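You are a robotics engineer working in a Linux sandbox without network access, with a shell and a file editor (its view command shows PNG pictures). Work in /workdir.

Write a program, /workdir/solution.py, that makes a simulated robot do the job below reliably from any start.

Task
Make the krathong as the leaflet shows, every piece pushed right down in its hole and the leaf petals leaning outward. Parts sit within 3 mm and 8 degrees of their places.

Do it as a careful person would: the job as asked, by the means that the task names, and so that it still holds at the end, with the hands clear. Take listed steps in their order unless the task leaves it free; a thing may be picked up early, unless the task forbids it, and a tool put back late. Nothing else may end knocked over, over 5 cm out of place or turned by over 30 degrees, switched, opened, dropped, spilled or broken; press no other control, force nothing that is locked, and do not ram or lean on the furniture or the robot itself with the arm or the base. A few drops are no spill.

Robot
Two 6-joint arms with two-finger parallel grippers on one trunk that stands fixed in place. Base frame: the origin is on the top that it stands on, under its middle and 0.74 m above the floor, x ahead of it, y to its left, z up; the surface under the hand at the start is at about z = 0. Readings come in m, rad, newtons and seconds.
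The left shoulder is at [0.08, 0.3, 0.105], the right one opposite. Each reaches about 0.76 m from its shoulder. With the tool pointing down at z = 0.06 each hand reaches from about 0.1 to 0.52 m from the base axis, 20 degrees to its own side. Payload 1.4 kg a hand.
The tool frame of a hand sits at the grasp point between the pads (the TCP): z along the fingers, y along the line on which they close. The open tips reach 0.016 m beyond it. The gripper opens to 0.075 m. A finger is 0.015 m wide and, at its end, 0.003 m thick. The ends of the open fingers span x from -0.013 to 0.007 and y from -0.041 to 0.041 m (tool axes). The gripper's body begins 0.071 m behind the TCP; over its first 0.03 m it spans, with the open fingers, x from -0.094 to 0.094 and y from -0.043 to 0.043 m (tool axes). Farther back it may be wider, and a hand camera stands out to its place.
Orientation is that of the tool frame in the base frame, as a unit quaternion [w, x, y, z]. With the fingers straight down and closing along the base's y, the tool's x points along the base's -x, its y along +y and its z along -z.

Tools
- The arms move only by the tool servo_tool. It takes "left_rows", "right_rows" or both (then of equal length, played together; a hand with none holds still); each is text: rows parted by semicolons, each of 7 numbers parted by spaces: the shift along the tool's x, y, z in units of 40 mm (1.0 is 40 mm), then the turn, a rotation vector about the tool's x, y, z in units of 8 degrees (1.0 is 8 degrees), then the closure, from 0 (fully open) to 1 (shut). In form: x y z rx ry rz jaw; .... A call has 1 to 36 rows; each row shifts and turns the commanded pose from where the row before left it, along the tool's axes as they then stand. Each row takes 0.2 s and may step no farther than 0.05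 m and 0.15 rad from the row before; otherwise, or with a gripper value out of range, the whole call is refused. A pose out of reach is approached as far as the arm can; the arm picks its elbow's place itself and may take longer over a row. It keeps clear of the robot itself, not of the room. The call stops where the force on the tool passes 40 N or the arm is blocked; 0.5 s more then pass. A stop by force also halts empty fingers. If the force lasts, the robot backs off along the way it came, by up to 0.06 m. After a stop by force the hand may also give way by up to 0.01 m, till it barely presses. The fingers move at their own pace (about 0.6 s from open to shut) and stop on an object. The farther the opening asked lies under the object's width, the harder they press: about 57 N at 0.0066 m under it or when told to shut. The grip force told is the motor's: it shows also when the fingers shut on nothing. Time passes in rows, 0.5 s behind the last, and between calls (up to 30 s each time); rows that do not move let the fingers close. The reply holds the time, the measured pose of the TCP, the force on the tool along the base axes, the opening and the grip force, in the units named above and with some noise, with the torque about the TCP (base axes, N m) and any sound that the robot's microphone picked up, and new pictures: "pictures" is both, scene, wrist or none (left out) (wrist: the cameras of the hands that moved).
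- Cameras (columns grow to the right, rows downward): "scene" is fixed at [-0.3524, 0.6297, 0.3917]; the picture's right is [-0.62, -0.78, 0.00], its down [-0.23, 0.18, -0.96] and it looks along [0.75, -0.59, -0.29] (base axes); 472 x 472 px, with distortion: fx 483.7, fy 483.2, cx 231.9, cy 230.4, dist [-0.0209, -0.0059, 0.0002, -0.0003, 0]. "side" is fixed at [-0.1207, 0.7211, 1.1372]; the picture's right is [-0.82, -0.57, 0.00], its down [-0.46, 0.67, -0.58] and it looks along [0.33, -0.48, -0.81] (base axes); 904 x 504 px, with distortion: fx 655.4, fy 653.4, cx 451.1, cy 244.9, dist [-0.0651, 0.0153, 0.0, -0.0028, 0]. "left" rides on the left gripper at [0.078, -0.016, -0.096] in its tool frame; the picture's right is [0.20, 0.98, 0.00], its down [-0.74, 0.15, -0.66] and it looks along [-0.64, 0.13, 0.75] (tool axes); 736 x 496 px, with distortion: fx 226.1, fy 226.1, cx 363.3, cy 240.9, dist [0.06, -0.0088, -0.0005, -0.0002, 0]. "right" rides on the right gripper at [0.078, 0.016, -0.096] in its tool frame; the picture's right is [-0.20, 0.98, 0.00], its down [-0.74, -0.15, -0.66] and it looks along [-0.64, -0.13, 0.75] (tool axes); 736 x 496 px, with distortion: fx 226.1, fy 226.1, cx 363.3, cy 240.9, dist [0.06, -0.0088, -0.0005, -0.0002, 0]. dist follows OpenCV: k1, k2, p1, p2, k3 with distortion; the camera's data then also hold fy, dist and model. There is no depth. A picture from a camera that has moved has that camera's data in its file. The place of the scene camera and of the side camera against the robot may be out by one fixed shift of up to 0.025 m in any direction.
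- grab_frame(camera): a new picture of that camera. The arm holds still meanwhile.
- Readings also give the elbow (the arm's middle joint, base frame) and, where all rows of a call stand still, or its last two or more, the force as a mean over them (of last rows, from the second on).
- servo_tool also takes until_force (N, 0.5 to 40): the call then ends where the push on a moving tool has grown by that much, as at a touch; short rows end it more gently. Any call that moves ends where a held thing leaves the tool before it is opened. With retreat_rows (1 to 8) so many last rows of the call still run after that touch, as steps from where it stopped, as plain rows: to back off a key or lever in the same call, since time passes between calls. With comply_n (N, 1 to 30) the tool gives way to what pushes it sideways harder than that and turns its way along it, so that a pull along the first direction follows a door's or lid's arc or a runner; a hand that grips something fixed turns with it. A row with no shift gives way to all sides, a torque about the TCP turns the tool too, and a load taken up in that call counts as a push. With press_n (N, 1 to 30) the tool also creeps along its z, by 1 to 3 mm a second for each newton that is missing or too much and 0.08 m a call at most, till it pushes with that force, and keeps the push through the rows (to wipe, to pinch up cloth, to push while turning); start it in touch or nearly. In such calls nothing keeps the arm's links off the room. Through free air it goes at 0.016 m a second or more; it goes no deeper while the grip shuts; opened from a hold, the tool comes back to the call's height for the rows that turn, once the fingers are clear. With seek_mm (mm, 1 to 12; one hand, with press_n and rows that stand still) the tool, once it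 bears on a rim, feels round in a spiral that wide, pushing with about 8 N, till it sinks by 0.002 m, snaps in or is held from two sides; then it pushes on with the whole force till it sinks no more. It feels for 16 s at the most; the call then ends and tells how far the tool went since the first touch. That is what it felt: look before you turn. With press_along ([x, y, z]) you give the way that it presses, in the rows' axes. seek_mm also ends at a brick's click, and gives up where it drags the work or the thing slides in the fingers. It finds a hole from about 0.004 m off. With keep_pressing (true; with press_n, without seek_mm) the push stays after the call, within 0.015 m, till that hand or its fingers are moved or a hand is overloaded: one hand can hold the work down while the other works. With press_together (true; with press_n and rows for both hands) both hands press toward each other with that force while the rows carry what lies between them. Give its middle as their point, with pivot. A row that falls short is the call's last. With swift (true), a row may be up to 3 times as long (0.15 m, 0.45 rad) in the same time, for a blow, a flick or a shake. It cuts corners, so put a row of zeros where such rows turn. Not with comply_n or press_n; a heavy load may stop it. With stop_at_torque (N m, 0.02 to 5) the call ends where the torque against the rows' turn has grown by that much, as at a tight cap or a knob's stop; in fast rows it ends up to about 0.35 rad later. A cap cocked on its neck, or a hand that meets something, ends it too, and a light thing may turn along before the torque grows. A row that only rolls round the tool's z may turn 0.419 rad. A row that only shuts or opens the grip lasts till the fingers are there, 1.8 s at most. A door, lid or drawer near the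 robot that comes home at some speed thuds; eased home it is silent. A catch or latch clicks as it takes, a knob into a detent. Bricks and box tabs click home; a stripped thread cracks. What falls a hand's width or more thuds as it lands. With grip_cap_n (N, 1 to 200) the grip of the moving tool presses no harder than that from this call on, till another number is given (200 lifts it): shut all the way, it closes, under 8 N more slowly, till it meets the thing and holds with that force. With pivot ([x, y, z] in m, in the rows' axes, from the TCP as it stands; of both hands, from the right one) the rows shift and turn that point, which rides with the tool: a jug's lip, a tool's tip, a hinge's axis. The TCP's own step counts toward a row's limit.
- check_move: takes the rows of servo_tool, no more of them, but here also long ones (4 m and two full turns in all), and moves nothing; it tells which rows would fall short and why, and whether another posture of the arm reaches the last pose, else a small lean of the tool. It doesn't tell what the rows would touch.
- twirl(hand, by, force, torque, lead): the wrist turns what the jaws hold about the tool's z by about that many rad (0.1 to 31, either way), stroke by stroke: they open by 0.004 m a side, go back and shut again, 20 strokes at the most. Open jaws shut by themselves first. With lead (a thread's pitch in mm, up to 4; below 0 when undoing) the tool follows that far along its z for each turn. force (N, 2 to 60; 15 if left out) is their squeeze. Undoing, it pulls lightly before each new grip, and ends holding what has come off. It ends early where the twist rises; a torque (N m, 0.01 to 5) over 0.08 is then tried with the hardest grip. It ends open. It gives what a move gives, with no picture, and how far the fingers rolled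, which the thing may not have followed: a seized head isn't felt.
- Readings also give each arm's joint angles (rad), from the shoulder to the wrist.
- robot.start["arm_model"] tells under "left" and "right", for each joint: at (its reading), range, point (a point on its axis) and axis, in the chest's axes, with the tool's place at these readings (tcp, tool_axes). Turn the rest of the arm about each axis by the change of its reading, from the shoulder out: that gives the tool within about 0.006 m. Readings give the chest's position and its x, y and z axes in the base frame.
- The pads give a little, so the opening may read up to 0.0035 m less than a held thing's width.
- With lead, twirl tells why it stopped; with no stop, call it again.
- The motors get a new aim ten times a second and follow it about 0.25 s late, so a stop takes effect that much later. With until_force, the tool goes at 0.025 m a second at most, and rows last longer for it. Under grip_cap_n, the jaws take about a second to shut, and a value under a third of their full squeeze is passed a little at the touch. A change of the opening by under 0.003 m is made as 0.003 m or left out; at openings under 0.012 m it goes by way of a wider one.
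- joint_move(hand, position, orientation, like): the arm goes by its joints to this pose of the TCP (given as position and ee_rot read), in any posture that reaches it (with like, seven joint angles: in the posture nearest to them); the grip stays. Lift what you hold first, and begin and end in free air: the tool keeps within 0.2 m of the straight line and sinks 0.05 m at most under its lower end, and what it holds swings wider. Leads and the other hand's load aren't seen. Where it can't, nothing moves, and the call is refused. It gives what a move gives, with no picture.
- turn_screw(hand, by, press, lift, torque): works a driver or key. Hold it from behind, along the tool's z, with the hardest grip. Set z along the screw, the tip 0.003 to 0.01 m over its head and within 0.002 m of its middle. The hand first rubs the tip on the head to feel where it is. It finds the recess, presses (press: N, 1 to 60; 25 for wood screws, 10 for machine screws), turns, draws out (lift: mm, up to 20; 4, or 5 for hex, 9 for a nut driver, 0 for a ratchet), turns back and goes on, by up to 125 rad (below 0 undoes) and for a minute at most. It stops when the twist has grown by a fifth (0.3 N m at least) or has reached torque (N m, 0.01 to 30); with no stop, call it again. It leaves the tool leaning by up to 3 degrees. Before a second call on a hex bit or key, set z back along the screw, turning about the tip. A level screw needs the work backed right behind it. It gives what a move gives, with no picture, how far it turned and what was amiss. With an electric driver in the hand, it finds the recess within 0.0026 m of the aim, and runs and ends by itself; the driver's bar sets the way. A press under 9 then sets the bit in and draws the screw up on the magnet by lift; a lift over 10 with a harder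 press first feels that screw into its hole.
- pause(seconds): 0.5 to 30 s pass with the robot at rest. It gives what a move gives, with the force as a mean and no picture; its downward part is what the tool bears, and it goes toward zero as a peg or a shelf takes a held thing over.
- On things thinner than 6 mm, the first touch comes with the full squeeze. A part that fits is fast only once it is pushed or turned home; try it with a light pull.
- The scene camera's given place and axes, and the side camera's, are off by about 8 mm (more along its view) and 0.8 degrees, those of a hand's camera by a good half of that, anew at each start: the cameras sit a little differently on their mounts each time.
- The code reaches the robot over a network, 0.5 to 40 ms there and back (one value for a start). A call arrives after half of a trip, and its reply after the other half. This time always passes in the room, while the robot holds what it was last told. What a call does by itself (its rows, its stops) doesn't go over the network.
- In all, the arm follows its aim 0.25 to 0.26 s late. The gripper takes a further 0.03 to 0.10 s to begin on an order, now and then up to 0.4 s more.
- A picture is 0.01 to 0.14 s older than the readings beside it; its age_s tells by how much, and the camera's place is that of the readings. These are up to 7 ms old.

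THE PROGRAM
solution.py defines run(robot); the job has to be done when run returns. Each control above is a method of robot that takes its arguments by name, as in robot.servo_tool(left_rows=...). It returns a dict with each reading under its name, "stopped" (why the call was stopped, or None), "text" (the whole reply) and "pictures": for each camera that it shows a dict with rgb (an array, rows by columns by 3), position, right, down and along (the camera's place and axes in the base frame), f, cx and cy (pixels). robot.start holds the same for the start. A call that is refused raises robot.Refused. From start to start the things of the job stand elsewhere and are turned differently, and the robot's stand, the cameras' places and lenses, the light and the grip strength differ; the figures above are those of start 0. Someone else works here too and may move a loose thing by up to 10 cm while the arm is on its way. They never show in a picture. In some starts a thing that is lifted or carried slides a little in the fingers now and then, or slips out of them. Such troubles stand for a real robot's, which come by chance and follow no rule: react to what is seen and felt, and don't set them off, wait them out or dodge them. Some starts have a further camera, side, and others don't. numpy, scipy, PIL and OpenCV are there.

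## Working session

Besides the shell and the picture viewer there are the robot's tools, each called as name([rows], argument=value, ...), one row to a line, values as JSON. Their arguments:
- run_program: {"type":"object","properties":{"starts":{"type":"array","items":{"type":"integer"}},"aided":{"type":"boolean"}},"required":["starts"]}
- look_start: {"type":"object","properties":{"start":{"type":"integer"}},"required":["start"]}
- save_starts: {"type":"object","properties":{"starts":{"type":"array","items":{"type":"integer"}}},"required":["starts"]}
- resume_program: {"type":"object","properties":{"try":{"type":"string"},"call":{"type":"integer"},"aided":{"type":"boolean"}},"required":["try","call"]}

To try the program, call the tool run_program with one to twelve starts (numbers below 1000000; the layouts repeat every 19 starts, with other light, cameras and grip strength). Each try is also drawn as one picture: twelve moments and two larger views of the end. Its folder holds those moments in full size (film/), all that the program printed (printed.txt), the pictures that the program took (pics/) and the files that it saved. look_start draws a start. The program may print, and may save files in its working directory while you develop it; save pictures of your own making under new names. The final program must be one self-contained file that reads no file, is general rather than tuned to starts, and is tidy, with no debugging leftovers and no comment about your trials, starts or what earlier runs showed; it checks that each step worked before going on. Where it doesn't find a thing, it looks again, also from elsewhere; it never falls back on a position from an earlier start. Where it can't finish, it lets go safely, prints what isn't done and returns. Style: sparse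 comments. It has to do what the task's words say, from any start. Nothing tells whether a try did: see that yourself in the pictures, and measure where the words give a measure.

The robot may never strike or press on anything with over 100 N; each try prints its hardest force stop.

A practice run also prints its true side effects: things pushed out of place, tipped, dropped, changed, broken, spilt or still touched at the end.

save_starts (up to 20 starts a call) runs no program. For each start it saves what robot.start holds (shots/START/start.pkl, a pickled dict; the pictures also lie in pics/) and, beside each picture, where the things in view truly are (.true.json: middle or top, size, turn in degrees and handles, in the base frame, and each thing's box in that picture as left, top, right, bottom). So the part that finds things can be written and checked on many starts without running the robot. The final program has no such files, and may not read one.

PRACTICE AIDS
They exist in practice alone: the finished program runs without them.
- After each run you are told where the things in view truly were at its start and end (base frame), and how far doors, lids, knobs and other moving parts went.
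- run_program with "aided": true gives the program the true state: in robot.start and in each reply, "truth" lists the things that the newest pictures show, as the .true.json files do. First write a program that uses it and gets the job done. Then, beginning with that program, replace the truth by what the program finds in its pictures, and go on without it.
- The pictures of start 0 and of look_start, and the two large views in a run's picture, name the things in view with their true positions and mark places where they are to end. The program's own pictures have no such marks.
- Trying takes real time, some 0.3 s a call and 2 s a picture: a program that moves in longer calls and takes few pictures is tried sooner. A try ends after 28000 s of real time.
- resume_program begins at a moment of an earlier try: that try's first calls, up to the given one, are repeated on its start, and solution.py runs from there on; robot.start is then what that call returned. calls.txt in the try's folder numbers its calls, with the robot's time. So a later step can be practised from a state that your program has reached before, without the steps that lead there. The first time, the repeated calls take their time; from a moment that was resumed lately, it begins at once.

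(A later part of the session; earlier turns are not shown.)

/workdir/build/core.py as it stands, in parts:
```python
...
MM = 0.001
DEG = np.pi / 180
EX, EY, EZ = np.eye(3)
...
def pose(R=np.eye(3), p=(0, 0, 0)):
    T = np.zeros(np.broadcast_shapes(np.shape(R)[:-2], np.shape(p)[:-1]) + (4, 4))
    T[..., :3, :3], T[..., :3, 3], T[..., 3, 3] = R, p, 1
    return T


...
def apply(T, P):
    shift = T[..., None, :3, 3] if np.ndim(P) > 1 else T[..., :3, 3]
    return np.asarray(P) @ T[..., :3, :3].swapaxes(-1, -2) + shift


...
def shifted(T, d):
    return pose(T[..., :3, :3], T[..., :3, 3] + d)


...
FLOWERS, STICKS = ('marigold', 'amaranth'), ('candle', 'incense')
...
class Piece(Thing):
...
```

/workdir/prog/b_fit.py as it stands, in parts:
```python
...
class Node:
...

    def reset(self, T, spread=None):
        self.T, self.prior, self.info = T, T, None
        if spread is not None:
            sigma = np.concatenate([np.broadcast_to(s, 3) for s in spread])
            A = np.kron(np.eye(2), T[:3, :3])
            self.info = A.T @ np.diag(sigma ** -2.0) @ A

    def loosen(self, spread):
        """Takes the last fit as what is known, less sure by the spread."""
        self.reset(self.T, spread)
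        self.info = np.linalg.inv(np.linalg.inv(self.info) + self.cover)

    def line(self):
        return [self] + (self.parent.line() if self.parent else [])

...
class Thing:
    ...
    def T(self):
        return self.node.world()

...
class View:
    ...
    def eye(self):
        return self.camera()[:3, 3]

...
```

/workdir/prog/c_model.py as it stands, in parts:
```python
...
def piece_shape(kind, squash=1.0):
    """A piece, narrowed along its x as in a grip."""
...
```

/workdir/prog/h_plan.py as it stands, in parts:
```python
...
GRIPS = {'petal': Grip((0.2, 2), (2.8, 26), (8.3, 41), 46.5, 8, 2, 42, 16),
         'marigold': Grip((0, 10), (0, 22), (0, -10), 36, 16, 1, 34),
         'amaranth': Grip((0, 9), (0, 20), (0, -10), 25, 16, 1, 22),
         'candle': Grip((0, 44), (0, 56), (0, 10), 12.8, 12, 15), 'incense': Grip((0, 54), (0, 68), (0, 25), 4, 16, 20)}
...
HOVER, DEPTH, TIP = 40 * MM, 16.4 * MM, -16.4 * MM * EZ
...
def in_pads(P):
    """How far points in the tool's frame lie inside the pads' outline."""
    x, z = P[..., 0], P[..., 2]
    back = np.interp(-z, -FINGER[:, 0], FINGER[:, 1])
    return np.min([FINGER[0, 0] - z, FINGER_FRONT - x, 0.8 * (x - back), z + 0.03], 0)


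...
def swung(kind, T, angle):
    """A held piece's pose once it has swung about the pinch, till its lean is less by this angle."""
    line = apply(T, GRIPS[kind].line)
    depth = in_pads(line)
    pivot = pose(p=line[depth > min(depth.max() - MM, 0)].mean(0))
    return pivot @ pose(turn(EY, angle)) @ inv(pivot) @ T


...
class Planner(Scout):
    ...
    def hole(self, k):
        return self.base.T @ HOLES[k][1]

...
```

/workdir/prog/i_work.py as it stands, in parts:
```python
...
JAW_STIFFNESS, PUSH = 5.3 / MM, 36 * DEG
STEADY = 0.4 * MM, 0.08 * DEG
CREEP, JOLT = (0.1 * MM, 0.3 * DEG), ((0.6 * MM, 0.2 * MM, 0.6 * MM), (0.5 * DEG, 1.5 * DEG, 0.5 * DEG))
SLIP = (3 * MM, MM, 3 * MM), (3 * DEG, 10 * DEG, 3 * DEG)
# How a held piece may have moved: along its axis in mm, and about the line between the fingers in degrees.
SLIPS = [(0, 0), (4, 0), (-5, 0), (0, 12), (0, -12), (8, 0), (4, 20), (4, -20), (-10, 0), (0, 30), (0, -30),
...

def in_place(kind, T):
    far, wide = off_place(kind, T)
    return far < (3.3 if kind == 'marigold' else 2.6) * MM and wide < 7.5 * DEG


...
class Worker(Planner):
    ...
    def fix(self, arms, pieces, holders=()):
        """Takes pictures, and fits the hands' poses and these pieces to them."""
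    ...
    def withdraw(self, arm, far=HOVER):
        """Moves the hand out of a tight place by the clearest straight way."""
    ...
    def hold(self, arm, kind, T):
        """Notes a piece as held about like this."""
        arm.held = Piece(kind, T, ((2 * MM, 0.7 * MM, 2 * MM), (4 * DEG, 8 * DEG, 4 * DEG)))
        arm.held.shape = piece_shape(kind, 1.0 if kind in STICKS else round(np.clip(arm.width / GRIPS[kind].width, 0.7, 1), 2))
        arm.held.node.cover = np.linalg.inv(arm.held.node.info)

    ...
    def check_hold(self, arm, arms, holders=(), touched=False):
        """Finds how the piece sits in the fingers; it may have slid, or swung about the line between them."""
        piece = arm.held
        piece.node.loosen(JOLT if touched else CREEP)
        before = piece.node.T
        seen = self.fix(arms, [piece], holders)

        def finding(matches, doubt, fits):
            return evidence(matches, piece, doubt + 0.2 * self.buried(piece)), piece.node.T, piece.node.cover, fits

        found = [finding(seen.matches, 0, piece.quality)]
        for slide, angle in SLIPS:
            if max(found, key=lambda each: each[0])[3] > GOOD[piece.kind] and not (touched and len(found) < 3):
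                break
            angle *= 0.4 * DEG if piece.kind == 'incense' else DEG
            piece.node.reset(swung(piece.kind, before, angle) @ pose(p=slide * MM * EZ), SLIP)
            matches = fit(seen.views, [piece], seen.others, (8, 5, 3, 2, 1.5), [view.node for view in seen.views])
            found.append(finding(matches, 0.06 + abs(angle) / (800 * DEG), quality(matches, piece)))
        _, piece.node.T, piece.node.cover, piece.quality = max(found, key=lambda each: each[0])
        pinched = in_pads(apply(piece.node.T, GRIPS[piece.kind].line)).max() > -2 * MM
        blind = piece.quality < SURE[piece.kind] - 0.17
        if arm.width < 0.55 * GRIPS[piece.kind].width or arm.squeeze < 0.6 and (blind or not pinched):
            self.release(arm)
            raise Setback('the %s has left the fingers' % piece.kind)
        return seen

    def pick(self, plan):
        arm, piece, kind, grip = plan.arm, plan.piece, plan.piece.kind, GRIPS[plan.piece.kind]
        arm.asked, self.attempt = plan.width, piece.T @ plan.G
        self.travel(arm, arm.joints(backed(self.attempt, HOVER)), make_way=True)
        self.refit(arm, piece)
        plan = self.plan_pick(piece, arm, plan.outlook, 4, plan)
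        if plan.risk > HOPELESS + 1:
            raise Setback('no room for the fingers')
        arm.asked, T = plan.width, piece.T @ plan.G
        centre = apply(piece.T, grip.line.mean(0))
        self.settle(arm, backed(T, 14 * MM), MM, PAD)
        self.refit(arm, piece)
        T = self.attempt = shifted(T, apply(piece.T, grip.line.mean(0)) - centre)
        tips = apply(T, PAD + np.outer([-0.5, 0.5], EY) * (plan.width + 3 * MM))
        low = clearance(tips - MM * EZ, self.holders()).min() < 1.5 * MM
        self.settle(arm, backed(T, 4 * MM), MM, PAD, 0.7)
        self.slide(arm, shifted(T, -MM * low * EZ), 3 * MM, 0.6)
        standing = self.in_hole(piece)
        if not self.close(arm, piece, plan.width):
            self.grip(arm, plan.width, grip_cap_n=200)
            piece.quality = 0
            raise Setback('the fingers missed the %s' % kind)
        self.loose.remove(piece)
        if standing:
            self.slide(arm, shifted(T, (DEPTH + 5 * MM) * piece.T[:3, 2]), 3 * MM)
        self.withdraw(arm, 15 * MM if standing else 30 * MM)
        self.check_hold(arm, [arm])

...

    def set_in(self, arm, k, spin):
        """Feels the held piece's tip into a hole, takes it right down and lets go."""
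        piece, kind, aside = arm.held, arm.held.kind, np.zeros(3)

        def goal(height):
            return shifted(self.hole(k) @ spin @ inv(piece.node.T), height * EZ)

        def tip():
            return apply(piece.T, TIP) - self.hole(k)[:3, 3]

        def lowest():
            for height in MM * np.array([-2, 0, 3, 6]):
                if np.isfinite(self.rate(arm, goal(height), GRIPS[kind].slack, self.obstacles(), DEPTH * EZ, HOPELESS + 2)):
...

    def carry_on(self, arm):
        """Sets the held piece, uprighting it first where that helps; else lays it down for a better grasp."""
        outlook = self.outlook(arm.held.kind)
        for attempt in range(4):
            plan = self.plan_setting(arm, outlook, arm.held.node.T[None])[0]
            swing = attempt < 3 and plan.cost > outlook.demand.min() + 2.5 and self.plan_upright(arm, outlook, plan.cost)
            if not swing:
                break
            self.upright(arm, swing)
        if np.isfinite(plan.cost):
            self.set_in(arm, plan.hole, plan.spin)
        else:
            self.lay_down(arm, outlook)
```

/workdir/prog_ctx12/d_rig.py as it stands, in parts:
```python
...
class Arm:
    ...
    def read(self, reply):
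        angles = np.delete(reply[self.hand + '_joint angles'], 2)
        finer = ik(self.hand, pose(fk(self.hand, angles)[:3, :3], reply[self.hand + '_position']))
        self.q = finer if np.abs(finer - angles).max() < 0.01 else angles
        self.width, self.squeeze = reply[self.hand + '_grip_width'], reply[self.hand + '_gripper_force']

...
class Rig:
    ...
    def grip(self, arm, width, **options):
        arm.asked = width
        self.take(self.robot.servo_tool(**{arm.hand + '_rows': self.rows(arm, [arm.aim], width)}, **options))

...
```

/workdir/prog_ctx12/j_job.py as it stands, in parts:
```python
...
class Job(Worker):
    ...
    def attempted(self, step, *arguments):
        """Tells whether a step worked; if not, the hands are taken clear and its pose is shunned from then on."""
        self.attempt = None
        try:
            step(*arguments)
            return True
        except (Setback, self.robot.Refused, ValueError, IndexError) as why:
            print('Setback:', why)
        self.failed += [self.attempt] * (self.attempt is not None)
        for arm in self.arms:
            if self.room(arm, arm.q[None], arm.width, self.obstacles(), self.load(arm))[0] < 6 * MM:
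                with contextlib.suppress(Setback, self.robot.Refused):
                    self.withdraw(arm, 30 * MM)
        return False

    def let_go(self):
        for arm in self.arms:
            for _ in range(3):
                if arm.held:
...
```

```bash
cd /workdir && sed -n 1,135p prog/h_plan.py; grep -n "TIP\|DEPTH" prog/*.py | grep -v "^prog/i_work"; cat tmp/z16.py; grep -n "def pin" -A12 prog/*.py
```

```text
# ---------------------------------------------------------------- ways to hold a piece

class Grip:
    """How a kind of piece is handled, in mm and newtons.

    It is taken by its sides on a line from start to end (y and z), and held well at the opening `firm`.
    It is swung by a push on the lever point, with fingers as far apart as `fork`.
    """

    def __init__(self, start, end, lever, width, play, force, firm=0, fork=0):
        self.line = along(MM * np.array([0, *start]), MM * np.array([0, *end]), 1.5 * MM)
        self.lever, self.fork = MM * np.array([0, *lever]), fork * MM
        self.width, self.force, self.firm = width * MM, force, firm * MM
        self.wide, self.slack = (width + play) * MM, max(width + 4, 14) * MM


GRIPS = {'petal': Grip((0.2, 2), (2.8, 26), (8.3, 41), 46.5, 8, 2, 42, 16),
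         'marigold': Grip((0, 10), (0, 22), (0, -10), 36, 16, 1, 34),
         'amaranth': Grip((0, 9), (0, 20), (0, -10), 25, 16, 1, 22),
         'candle': Grip((0, 44), (0, 56), (0, 10), 12.8, 12, 15), 'incense': Grip((0, 54), (0, 68), (0, 25), 4, 16, 20)}
PAD, NOSE = np.array([-0.5 * MM, 0, FINGER[0, 0]]), MM * np.array([1, 0, 12.5])
HOVER, DEPTH, TIP = 40 * MM, 16.4 * MM, -16.4 * MM * EZ
# Where two fingers stand astride an end of a lying piece to shove it: y and z of the place, and their opening.
FORKS = {'petal': MM * np.array([[0, -5, 28], [10, 48, 26]]), 'marigold': MM * np.array([[0, 0, 18]]),
         'amaranth': MM * np.array([[0, -1, 14]])}
# What it costs to upright a piece in the fingers, and to lay it down and take it again.
UPRIGHTING, DETOUR, HOPELESS = 1.5, 6.0, 7.0
# The farther a part of the hand is from its tips, the more room it wants.
MARGINS = np.minimum(0.06 * norm(hand_balls('left', 0)[:, :3] - PAD), 5 * MM)


def beyond(excess):
    """A cost that rises steeply past a limit."""
    return 3 * np.maximum(excess, 0) / MM


def crowding(room, weight=1.0):
    near = np.exp(-(room - MARGINS).clip(-5 * MM) / (2.5 * MM)).sum(-1)
    return weight * np.log1p(0.1 * near) + beyond(-(room - 0.3 * MARGINS).min(-1) - 0.7 * MM)


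def strain(q, least=0.03):
    """The cost of joints near their limits, and of a stretched arm, which holds its aim badly."""
    stretch = np.exp((Q_LOW[2] - np.nan_to_num(q[..., 2]).clip(Q_LOW[2])) / 0.3)
    return 0.5 * np.exp(-(slack(q) - least).clip(0) / 0.08) + 60 * (least - slack(q)).clip(0) + 1.2 * stretch


def ball_gaps(balls, T, thing):
    P = apply(T, balls[..., :3])
    return thing.distance(P.reshape(-1, 3)).reshape(P.shape[:-1]) - balls[..., 3]


def in_pads(P):
    """How far points in the tool's frame lie inside the pads' outline."""
    x, z = P[..., 0], P[..., 2]
    back = np.interp(-z, -FINGER[:, 0], FINGER[:, 1])
    return np.min([FINGER[0, 0] - z, FINGER_FRONT - x, 0.8 * (x - back), z + 0.03], 0)


def frailty(kind, T):
    """The cost of a shallow hold on a piece at these poses in the tool's frame."""
    grip = GRIPS[kind]
    hold = np.min([np.sort(in_pads(apply(T, grip.line + s * grip.width / 2 * EX)))[:, -3:].mean(1) for s in (-1, 1)], 0)
    return 1.2 * np.exp(-hold.clip(0) / (2.5 * MM)) + beyond(MM - hold)


def grasp_cost(kind, G, width):
    """What speaks against tool poses G in the piece's frame, closing along its x from this opening."""
    grip, shape, back = GRIPS[kind], piece_shape(kind), inv(G)
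    free = ball_gaps(hand_balls('left', width), G, shape).min(1)
    wider = shape.rows[np.abs(shape.rows[:, 0, 0]) > grip.width / 2 + MM, 0]
    foul = in_pads(apply(back, wider)).max(1, initial=-1.0)
    shy = 3 * MM if kind in FLOWERS else 1.5 * MM
    middle, askew = apply(back, grip.line.mean(0)), 1 - G[:, 0, 1] ** 2
    # A flower that is to be swung comes part way out of the fingers.
    short = (kind in FLOWERS) * (1 - G[:, 2, 2] ** 2) * (middle[:, 2] - 3 * MM).clip(0) / (12 * MM)
    return (frailty(kind, back) + 2 * np.exp(-free.clip(0) / shy) + beyond(MM - free)
            + 2 * np.exp(foul.clip(None, 0) / (1.5 * MM)) + beyond(foul + MM) + 9 * askew
            + (middle[:, 1] / (6 * MM)) ** 2 + short)


@functools.lru_cache(None)
def grasps(kind):
    """Square grasps from all sides, each at the best place on the part, and their costs."""
    grip = GRIPS[kind]
    depth, face, lean = map(np.ravel, np.meshgrid(MM * np.array([2.5, 5, 9, 12]), (1, -1), DEG * np.arange(-180, 180, 7.5)))
    R = turn(EX, lean) @ frame(-EZ, face[:, None] * EY)
    G = pose(R, grip.line[:, None] - (R @ (PAD - depth[:, None] * EZ)[..., None])[..., 0])
    cost = np.array([grasp_cost(kind, each, grip.wide) for each in G])
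    cost += (norm(grip.line - grip.line.mean(0))[:, None] / 0.025) ** 2
    G, cost = G[cost.argmin(0), np.arange(len(R))], cost.min(0)
    return G[cost < 3], cost[cost < 3]


def spins(kind):
    """Turns about a piece's axis that leave it the same."""
    return pose(turn(EZ, DEG * np.arange(0, 1 if kind == 'petal' else 180, 15)))


# How the pieces lie on a bare table: either face up.
RESTS = {kind: turn(EX, DEG * np.array(tilts)) for kind, tilts in (
    ('petal', (107, -78)), ('marigold', (57, -57)), ('amaranth', (69, -69)), ('candle', (90, -90)), ('incense', (90, -90)))}


def from_above(R, G):
    """Which grasps can be made on a piece that lies like this."""
    return G[:, :3, 2] @ R[2] < -0.66


def squared(kind, G):
    """Tool poses in the frame of a round piece, with that frame turned so that they close along its x."""
    return G if kind == 'petal' else pose(turn(EZ, -heading(G[..., :3, 1]))) @ G


def aligned(kind, T):
    """A piece's pose in the tool's frame once the fingers have shut: in their middle and, but for a flower, square."""
    middle, x = GRIPS[kind].line.mean(0), T[:3, 0] * np.sign(T[1, 0])
    R = T[:3, :3] if kind in FLOWERS else turn(unit(np.cross(x, EY)), np.arccos(min(x[1], 1))) @ T[:3, :3]
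    return pose(R, apply(T, middle) * [1, 0, 1] - R @ middle)


def lean(T):
    """The angle, about the line between the fingers, by which a held piece's axis points past the wrist."""
    return np.arctan2(T[..., 0, 2], -T[..., 2, 2])


def swung(kind, T, angle):
    """A held piece's pose once it has swung about the pinch, till its lean is less by this angle."""
    line = apply(T, GRIPS[kind].line)
    depth = in_pads(line)
    pivot = pose(p=line[depth > min(depth.max() - MM, 0)].mean(0))
    return pivot @ pose(turn(EY, angle)) @ inv(pivot) @ T

prog/h_plan.py:24:HOVER, DEPTH, TIP = 40 * MM, 16.4 * MM, -16.4 * MM * EZ
prog/h_plan.py:210:                         self.obstacles(self.seated.get(k)), (DEPTH + 12 * MM) * EZ, limit)
prog/h_plan.py:212:        blind = unit(apply(G, arm.mount()[:3, 3]) - TIP)[:, 2] > 0.75
prog/h_plan.py:245:        rise = (DEPTH + 3 * MM) * piece.T[:3, 2] if self.in_hole(piece) else None
prog/h_plan.py:311:        rims = np.vstack([rims, TIP, piece.shape.solids[-1].centre])
from z14 import *
import core
if len(sys.argv)>1 and sys.argv[1].endswith('.py'): exec(open(sys.argv.pop(1)).read(),core.__dict__)
ims=[]
for a in sys.argv[1:]:
    run,call,end=a.split(':');S=resume('036_start'+run,int(call));L=open(S.tape.dir+'/log.txt').read().split('\n')
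    l=[l for l in L if l.startswith(call+' == pick')][0];c=np.array(re.search(r'\[(.*?)\]',l)[1].split(),float);arm=S.right if 'by right' in l else S.left
    p=min(S.loose,key=lambda p:norm(p.centre-c));k=int(re.search(r'in (\d+)',[l for l in L if ' == set' in l and int(l.split()[0])>int(call)][0])[1]);print(run,k)
    read=arm.read;st={}
    def hook(r):
        read(r)
        if arm.width<.006 and 'T' not in st: st['T']=aligned(p.kind,inv(squared(p.kind,inv(p.T)@arm.tool())));S.loose.remove(p);S.hold(arm,p.kind,st['T'])
    arm.read=hook
    for n,arms in S.looks():
        if not st: S.refit(arm,p);continue
        if n>int(end) or arm not in arms or arm.squeeze<.6: break
        h=arm.held;T0=h.node.T;tip=apply(inv(S.hole(k))@arm.tool()@T0,TIP);low=tip[2]<.0175 and norm(tip)<.05
        seen=S.check_hold(arm,arms,[S.base]*bool(norm(tip)<.06),low);m=[x for x in (match(v,h,seen.others,1.5) for v in seen.views) if x]
        print(' ',n,'q%.2f'%h.quality,*['%.2f/%d'%agreement(m,h,view=v) for v in seen.views],'b%.1f'%agreement(m,h,['band'])[0],six(inv(st['T']@pose(p=.06*EZ))@h.node.T@pose(p=.06*EZ)),'tip',(1e3*apply(inv(S.hole(k))@h.T,TIP)).round(1) if norm(tip)<.06 else '','s%.2f'%(1e3*tip_doubt(h)[0]))
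prog/g_scout.py:145:    def pin(self, holders, play):
prog/g_scout.py-146-        """Sets what is known before a fit: holders are about where they were, and seated pieces in their holes."""
prog/g_scout.py-147-        for holder in holders:
prog/g_scout.py-148-            holder.node.reset(holder.T, play)
prog/g_scout.py-149-        for k, piece in self.seated.items():
prog/g_scout.py-150-            last = piece.node.T
prog/g_scout.py-151-            piece.node.reset(HOLES[k][1], (0.5 * MM, 2 * DEG))
prog/g_scout.py-152-            piece.node.T = last
prog/g_scout.py-153-        return [*holders, *(self.seated.values() if self.base in holders else ())]
prog/g_scout.py-154-
prog/g_scout.py-155-    def align(self, views, reaches=(5, 3, 2, 1.5)):
prog/g_scout.py-156-        """Fits the pictures' poses and the holders' to each other."""
prog/g_scout.py-157-        return fit(views, self.pin(self.holders(), HOLDER_PLAY), self.things(), reaches)
```

```bash
cd /workdir && sed -n 60,140p prog/c_model.py; grep -n "class Piece" -A32 prog/*.py | cut -d- -f3-
```

```text
          'incense': ring(2.15 * MM, n=8),
          'petal': MM * np.array([[10.25, -2.35, 0], [10.25, 2.35, 0], [-10.25, 2.35, 0], [-10.25, -2.35, 0]])}


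@functools.lru_cache(None)
def base_shape(filled=()):
    marks = [(apply(T, MOUTHS[kind]), EZ, 'dark') for k, (kind, T) in enumerate(HOLES) if k not in filled]
    return Shape([Solid(lathe([(BASE_RADIUS, -BASE_TOP), (BASE_RADIUS, 0)], 36))], marks)


def mirrored(half):
    half = np.array(half, float)
    return np.vstack([half, half[::-1] * [-1, 1, 1]])


# A piece's frame is that of its hole when it is right down. Parts are given in mm.
PETAL_LAYERS = [[(17, 3.4, 0.7), (16.9, 5, 12.3), (1.3, 15.8, 49.3)], [(9.5, 4.6, 0.8), (9.3, 6.6, 12.5), (0.5, 12.2, 30.3)],
                [(17.5, -3.7, 0.5), (16.5, 0.5, 25.4)], [(9.9, -4.7, 0.7), (8.8, -2, 17.3)]]
PARTS = {
    'petal': [('green', box((-10, -1.5, -16.4), (10, 1.5, 1))),
              ('green', mirrored([(23.2, -2.3, 0), (23.2, 2.3, 0), (23.4, 1, 27.5), (23.4, 4.9, 27.5),
                                  (2.3, 16.1, 64.2), (2.3, 18.3, 64.2)])),
              ('white', lathe([(2, -3.2), (3.6, -0.7), (2.9, 1.6), (0.4, 4.1)], 8) + [0, 19.1, 67.4])],
    'marigold': [('green', lathe([(3.1, -16), (3.1, 2)], 10)), ('green', lathe([(5.2, 0.3), (7.8, 5)], 10)),
                 ('orange', lathe([(7, 5), (16.6, 9.5), (18.8, 14.2), (17, 21.5), (9.8, 26.8), (3, 28.7)], 14))],
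    'amaranth': [('green', lathe([(2.55, -16.2), (2.55, 2)], 10)), ('green', lathe([(2.55, -1.5), (6.2, 3.6)], 10)),
                 ('purple', lathe([(5.3, 2.3), (12.2, 9.1), (13.1, 13.6), (10.9, 20.3), (6.2, 25.8)], 12))],
    'candle': [('yellow', lathe([(6.4, -18), (6.4, 72.4)], 14)), ('white', lathe([(1, 72.4), (1, 81)], 6))],
    'incense': [('red', lathe([(2.08, -18.4), (2.08, 13.5)], 10)), ('tan', lathe([(2.02, 13.5), (2.02, 105.2)], 10))]}


@functools.lru_cache(None)
def piece_shape(kind, squash=1.0):
    """A piece, narrowed along its x as in a grip."""
    scale, marks = MM * np.array([squash, 1, 1]), []
    for k, layer in enumerate(PETAL_LAYERS if kind == 'petal' else ()):
        corners = mirrored(layer)[::-1 if k < 2 else 1] * scale
        marks.append((corners, unit(np.cross(corners, np.roll(corners, -1, 0)).sum(0)), 'light'))
    band = ring(2.05 * MM, 13.5 * MM, 24)
    for ends in zip(np.roll(band, -1, 0), band) if kind == 'incense' else ():
        marks.append((np.array(ends), unit(sum(ends) * [1, 1, 0]), 'band'))
    return Shape([Solid(points * scale, colour) for colour, points in PARTS[kind]], marks)


BOARD, RACK_TOP = MM * np.array([137, 150, 8.5]), 28.5 * MM
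# A rack's bars: place, length, the kind of each hole, and the holes' spacing.
RACKS = {'left': [(x * MM, 250 * MM, ['petal'] * 3, 85 * MM) for x in (-85, 0, 85)],
         'right': [(-85 * MM, 230 * MM, ['marigold'] * 3, 80 * MM), (0, 230 * MM, ['amaranth'] * 3, 80 * MM),
                   (85 * MM, 250 * MM, ['incense'] * 3 + ['candle'], 60 * MM)]}


def rack_holes(side):
    return [(kind, pose(turn(EZ, -np.pi / 2), (x, (k - (len(kinds) - 1) / 2) * spacing, RACK_TOP)))
            for x, _, kinds, spacing in RACKS[side] for k, kind in enumerate(kinds)]


@functools.lru_cache(None)
def rack_shape(side):
    tops = [np.array([[1, 1, 0], [-1, 1, 0], [-1, -1, 0], [1, -1, 0]]) * [13 * MM, length / 2, 0] + [x, 0, RACK_TOP]
            for x, length, _, _ in RACKS[side]]
    solids = [Solid(box(-BOARD * [1, 1, 0], BOARD), 'pale')] + [Solid(np.vstack([top, top * [1, 1, 0]])) for top in tops]
    marks = [(top, EZ, 'light') for top in tops] + [(apply(T, MOUTHS[kind]), EZ, 'dark') for kind, T in rack_holes(side)]
    return Shape(solids, marks, 7 * MM)


class Holder(Thing):
    """The base or a rack."""

    def __init__(self, shape, holes, T, spread=None):
        super().__init__(shape, T, spread)
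        self.holes = holes


def block(low, high, T=np.eye(4)):
    return Thing(Shape([Solid(box(low, high))]), T)


# The trunk's pole and foot, and the arms' plates and feet.
STAND = [Thing(Shape([Solid(lathe([(r, 0), (r, top)], 8) - 0.03 * EX)])) for r, top in ((0.025, 1), (0.055, 0.07))]
STAND += [block((0.025, y - half, -0.01), (0.095, y + half, top))
          for y in (-0.3, 0.3) for half, top in ((0.1, 0.004), (0.035, 0.06))]
prog/f_find.py:12:class Piece(Thing):
    def __init__(self, kind, T, spread=(6 * MM, 12 * DEG)):
        super().__init__(piece_shape(kind), T, spread)
        self.kind, self.quality, self.upright = kind, 1.0, False

    @property
    def centre(self):
        return apply(self.T, self.shape.hull.centre)

    @property
    def sure(self):
        return bool(self.quality > SURE[self.kind])

    def overlaps(self, other):
        inner = apply(self.T, probes(self.kind)[0])
        return isinstance(other, Piece) and (norm(self.centre - other.centre) < 9 * MM
                                             or (other.distance(inner) < 0).mean() > 0.4)


def votes(views, P, tints, partly=0.0):
    """The share of the pictures in which each point shows each tint; another piece's tint counts partly."""
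    table = np.array([[1.0 if name == tint else partly * (name in MAIN_TINT.values()) for tint in tints] for name in TINTS])
    total, count = np.zeros((len(P), len(tints))), np.full((len(P), 1), 0.4)
    for view in views:
        seen = view.tint_at(P)
        weight = ((seen != TINTS.index('hidden')) * np.minimum(0.3 / norm(P - view.eye()), 1) ** 3)[:, None]
        total += weight * table[seen]
        count += weight
    return total / count


def best_views(views, point, count, things=()):
    """The nearest pictures that show the point."""
```

```bash
cd /workdir && cp -r prog prog_ctx13 && python3 - <<'E'
import re
def sub(f, pairs):
    s=open(f).read()
    for a,b in pairs:
        assert s.count(a)==1,(a,s.count(a)); s=s.replace(a,b)
    open(f,'w').write(s)
sub('prog/b_fit.py',[
("""    def reset(self, T, spread=None):
""","""    def reset(self, T, spread=None, pivot=np.zeros(3)):
"""),
("""            A = np.kron(np.eye(2), T[:3, :3])
""","""            A = np.kron(np.eye(2), T[:3, :3])
            A[:3, 3:] = T[:3, :3] @ np.cross(np.eye(3), pivot).T
"""),
("""    def loosen(self, spread):""","""    def loosen(self, spread, pivot=np.zeros(3)):"""),
("""        self.reset(self.T, spread)
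""","""        self.reset(self.T, spread, pivot)
""")])
sub('prog/h_plan.py',[
("""        self.lever, self.fork = MM * np.array([0, *lever]), fork * MM
""","""        self.middle, self.lever, self.fork = self.line.mean(0), MM * np.array([0, *lever]), fork * MM
""")])
s=open('prog/h_plan.py').read().replace('grip.line.mean(0)','grip.middle').replace('GRIPS[kind].line.mean(0)','GRIPS[kind].middle');open('prog/h_plan.py','w').write(s)
s=open('prog/i_work.py').read().replace('grip.line.mean(0)','grip.middle');open('prog/i_work.py','w').write(s)
sub('prog/i_work.py',[
("STEADY = 0.4 * MM, 0.08 * DEG\n","STEADY = (0.5 * MM, 0.5 * MM, 0.3 * MM), (0.08 * DEG, 0.08 * DEG, 0.35 * DEG)\n"),
("SLIP = (3 * MM, MM, 3 * MM), (3 * DEG, 10 * DEG, 3 * DEG)\n",
 "GRASP, SLIP = np.array([[[2, 0.7, 2], [4, 8, 4]], [[3, 1, 3], [3, 10, 3]]]) * [[MM], [DEG]]\n"),
("""        arm.held = Piece(kind, T, ((2 * MM, 0.7 * MM, 2 * MM), (4 * DEG, 8 * DEG, 4 * DEG)))
""","""        arm.held = Piece(kind, T)
        arm.held.node.reset(T, GRASP * (0.5 if kind in STICKS else 1), GRIPS[kind].middle)
"""),
("""        piece = arm.held
        piece.node.loosen(JOLT if touched else CREEP)
        before = piece.node.T
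        seen = self.fix(arms, [piece], holders)
""","""        piece, grip, thin = arm.held, GRIPS[arm.held.kind], arm.held.kind == 'incense'
        piece.node.loosen(JOLT if touched else CREEP, grip.middle)
        before, cover, scale = piece.node.T, piece.node.cover, 0.4 if thin else 1
        seen = self.fix(arms, [piece], holders)
        # One picture can't tell where a thin stick is.
        if thin and len(arms) == 1 and arm.width > 0.55 * grip.width:
            piece.node.T, piece.node.cover = before, cover
            return seen
"""),
("""            angle *= 0.4 * DEG if piece.kind == 'incense' else DEG
            piece.node.reset(swung(piece.kind, before, angle) @ pose(p=slide * MM * EZ), SLIP)
""","""            angle *= scale * DEG
            piece.node.reset(swung(piece.kind, before, angle) @ pose(p=slide * MM * EZ), scale * SLIP, grip.middle)
"""),
("in_pads(apply(piece.node.T, GRIPS[piece.kind].line)).max() > -2 * MM","in_pads(apply(piece.node.T, grip.line)).max() > -2 * MM"),
("if arm.width < 0.55 * GRIPS[piece.kind].width or arm.squeeze","if arm.width < 0.55 * grip.width or arm.squeeze"),
("shifted(T, (DEPTH + 5 * MM) * piece.T[:3, 2])","shifted(T, (stem(kind) + 5 * MM) * piece.T[:3, 2])"),
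("def in_place(kind, T):","""def stem(kind):
    \"\"\"How deep a piece goes into its hole.\"\"\"
    return -piece_shape(kind).points[:, 2].min()


def in_place(kind, T):"""),
])
s=open('prog/i_work.py').read()
a=s.index('    def set_in(');b=s.index('    def carry_on(')
t=s[a:b].replace('DEPTH','depth').replace('TIP','end').replace("piece, kind, aside = arm.held, arm.held.kind, np.zeros(3)\n","piece, kind, aside = arm.held, arm.held.kind, np.zeros(3)\n        depth, end = stem(kind), -stem(kind) * EZ\n")
open('prog/i_work.py','w').write(s[:a]+t+s[b:])
sub('prog/j_job.py',[
("""                    self.withdraw(arm, 30 * MM)
        return False
""","""                    self.withdraw(arm, 30 * MM)
            if arm.held:
                with contextlib.suppress(Setback):
                    self.check_hold(arm, [arm])
        return False
""")])
E
./mk.sh; sed -n 290,362p prog/d_rig.py; cd tmp; time python3 z16.py 14:1112:1149 3:1213:1255 2>&1 | cut -c1-130
```

```text
    def route(self, arm, goal, things, patience=500):
        """Rows to the goal that keep clear of the things and the other arm; short ones where it is tight."""
        ends, other = np.array([arm.aim, goal]), self.as_obstacle(self.other(arm))
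        centres, radii = arm.balls(ends, max(arm.asked, arm.width), self.load(arm))
        other.shape.radii -= np.clip(ROOM - min((other.distance(each) - radii).min() for each in centres), 0, 14 * MM)
        things = things + [other]
        stops = self.stops(arm, ends, things, patience)
        if stops is None:
            return None
        path, room = self.trace(arm, stops, things)
        T = fk(arm.hand, path)
        far, wide = gap(T[:-1], T[1:])
        way = np.r_[0, np.cumsum(np.maximum(far, 0.3 * wide))]
        pace = np.minimum(1.1 * ndimage.minimum_filter1d(room, 5), 12 * MM + 0.6 * (way[-1] - way)).clip(8 * MM, 38 * MM)
        ticks = np.r_[0, np.cumsum(np.diff(way) / pace[1:])]
        at = np.linspace(0, ticks[-1], int(ticks[-1]) + 2)[1:]
        return np.stack([np.interp(at, ticks, angles) for angles in path.T], -1)

    def travel(self, arm, goal, make_way=False, patience=500):
        """Goes to a posture; the other arm makes way if it may and has to."""
        if np.isnan(goal).any():
            raise Setback('out of reach')
        other, goal, path = self.other(arm), goal.clip(Q_LOW + 0.01, Q_HIGH - 0.01), None
        arm.drift, arm.lead = np.eye(4), np.zeros(3)
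        for aside in [other.q, PARK, ALOFT][:3 if make_way else 1]:
            last = aside is ALOFT or not make_way
            if path is None and (last or self.apart(arm, goal, other, aside) > 6 * ROOM):
                if aside is not other.q:
                    with contextlib.suppress(Setback):
                        self.travel(other, aside)
                path = self.route(arm, goal, self.obstacles(), patience if last else 80)
        if path is None:
            raise Setback('no clear way for the %s arm' % arm.hand)
        self.run_through(arm, path)

    def apart(self, arm, q, other, other_q):
        (a, ra), (b, rb) = arm.balls(q[None], OPEN), other.balls(other_q[None], OPEN)
        return (cdist(a[0], b[0]) - ra[:, None] - rb).min()

    def look(self, arm, hiding=()):
        other = self.other(arm)
        for _ in range(3):
            picture = self.robot.grab_frame(camera=arm.hand)['pictures'][arm.hand]
            if gap(camera_pose(picture), fk(arm.hand, arm.q) @ arm.given_mount)[1] < 0.22 * DEG:
                break
            self.grip(arm, arm.asked)
        return View(arm, picture['rgb'], [*arm.blockers(3), *other.blockers(), *hiding])

    def viewpoints(self, arm, targets, distance, elevation, most=250, also=()):
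        """Clear postures from which the hand's camera has one of the targets in its picture."""
        count, targets = 30000, np.atleast_2d(targets)
        targets = targets[RNG.integers(len(targets), size=count)]
        pitch, yaw, roll = RNG.uniform([0.2, -1, -2], [2.1, 1, 2], (count, 3)).T
        R = (turn(EZ, heading(targets - foot(arm.hand)) + RNG.normal(0, 0.3, count)) @ turn(EY, pitch)
             @ turn(EZ, yaw) @ turn(EX, roll) @ TOOL_AT_REST @ arm.mount()[:3, :3])
        spot = np.c_[RNG.uniform([-0.9, -0.8], [0.9, 0.1], (count, 2)), np.ones(count)]
        ray = (R @ unit(spot)[..., None])[..., 0]
        k = np.abs(np.arcsin(-ray[:, 2]) / DEG - np.mean(elevation)) < np.ptp(elevation) / 2
        q = arm.joints(pose(R, targets - RNG.uniform(*distance, (count, 1)) * ray)[k] @ inv(arm.mount()))
        q = q[slack(q) > 0.04][:most]
        if not len(q):
            return q
        things = [*self.obstacles(), self.as_obstacle(self.other(arm)), *also]
        return q[self.room(arm, q, arm.asked, things, self.load(arm)) > ROOM + 2 * MM]

    def in_sight(self, arm, q, points, margin=15):
        """Which points the camera has in its picture, past its own fingers, in each posture."""
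        local = apply(inv(arm.tool(q)), points)
        mount = arm.mount()
        seen = arm.lens.covers(apply(inv(mount), local), margin)
        seen[seen] = ~gripper(arm.asked).crossed(mount[:3, 3], local[seen], 3 * MM)
        return seen

14 17
  1125 q0.65 0.38/93 b0.9 [0.0 -0.0 0.0|0.0 0.0 0.0] tip  s5.49
  1129 q0.58 0.27/90 b0.4 [0.0 -0.0 0.0|0.0 0.0 0.0] tip [0.5 3.7 9.8] s5.50
  1132 q0.72 0.84/83 0.52/71 b1.0 [0.2 2.9 1.1|-0.1 1.2 0.0] tip [ 1.1  0.5 11. ] s0.17
  1138 q0.71 0.84/84 0.52/84 b1.0 [0.3 2.9 1.7|-0.0 1.1 0.0] tip [-1.2  1.9 11.7] s0.17
  1145 q0.71 0.81/72 0.49/48 b0.9 [0.2 3.3 2.3|0.8 0.8 0.1] tip [-0.3 -0.2 -2.4] s0.23
  1148 q0.68 0.75/60 0.47/32 b0.9 [0.2 2.9 2.5|1.2 0.8 0.1] tip [ -0.4  -0.3 -14.3] s0.32
3 16
  1230 q0.56 0.69/96 b0.0 [-0.0 -0.0 0.0|0.0 0.0 0.0] tip  s5.49
  1234 q0.39 0.31/96 b0.1 [-0.0 -0.0 0.0|0.0 0.0 0.0] tip [ -6.3 -10.4   7.6] s5.48
  1237 q0.58 0.62/80 0.54/90 b0.7 [-0.7 -3.3 1.8|-2.1 0.3 0.0] tip [-3.5 -4.7  8.7] s0.13
  1239 q0.52 0.53/90 b0.3 [-0.7 -3.3 1.8|-2.1 0.3 0.0] tip [-3.5 -4.6  8.7] s0.13
  1241 q0.53 0.54/90 b0.3 [-0.7 -3.3 1.8|-2.1 0.3 0.0] tip [-3.5 -4.7  8.6] s0.13
  1247 q0.55 0.53/82 0.54/89 b0.6 [-1.1 -3.7 1.5|-1.8 -0.0 0.0] tip [-1.3 -1.4  8.5] s0.16
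  1249 q0.59 0.55/89 b0.4 [-1.1 -3.7 1.5|-1.8 -0.0 0.0] tip [-1.4 -1.6  8.6] s0.16
real	0m7.234s
user	0m11.236s
sys	0m0.144s
```

```bash
cd /workdir && sed -n 1,32p prog/a_kin.py; python3 -c "import threadpoolctl" ; tail -3 runs/036_start14/log.txt; grep -c . runs/036_start14/calls.txt; cat runs/036_start14/printed.txt | head; nproc; free -m; df -h /workdir | tail -1
```

```text
"""Makes the krathong: finds the pieces with the hand cameras and sets them into the base in the leaflet's order."""
import contextlib
import functools
import itertools
import time
from collections import Counter
from types import SimpleNamespace

import cv2
import numpy as np
from scipy import ndimage, optimize
from scipy.spatial import ConvexHull, cKDTree
from scipy.spatial.distance import cdist
from scipy.spatial.transform import Rotation

MM = 0.001
DEG = np.pi / 180
EX, EY, EZ = np.eye(3)
SIDE = {'left': 1.0, 'right': -1.0}
RNG = np.random.default_rng(0)


class Setback(Exception):
    """A step did not work; the job looks again and goes on."""


# ---------------------------------------------------------------- poses, one or many at a time

def norm(v):
    return np.linalg.norm(v, axis=-1)


1426   fix-seated 17 q0.68 n455 [-0.4 0.3 0.1|-0.6 0.4 -3.7]
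1426   fix-seated 18 q0.56 n452 [1.3 0.0 -0.2|0.4 0.0 -4.3]
1428 == end (4467 s)
1428
Not done: 1 of 3 incense holes are not filled
2
               total        used        free      shared  buff/cache   available
Mem:            3984         345        3517          13         361        3639
Swap:              0           0           0
/dev/vda        252G  9.6G   72G  12% /Traceback (most recent call last):
  File "<string>", line 1, in <module>
    import threadpoolctl
ModuleNotFoundError: No module named 'threadpoolctl'
```

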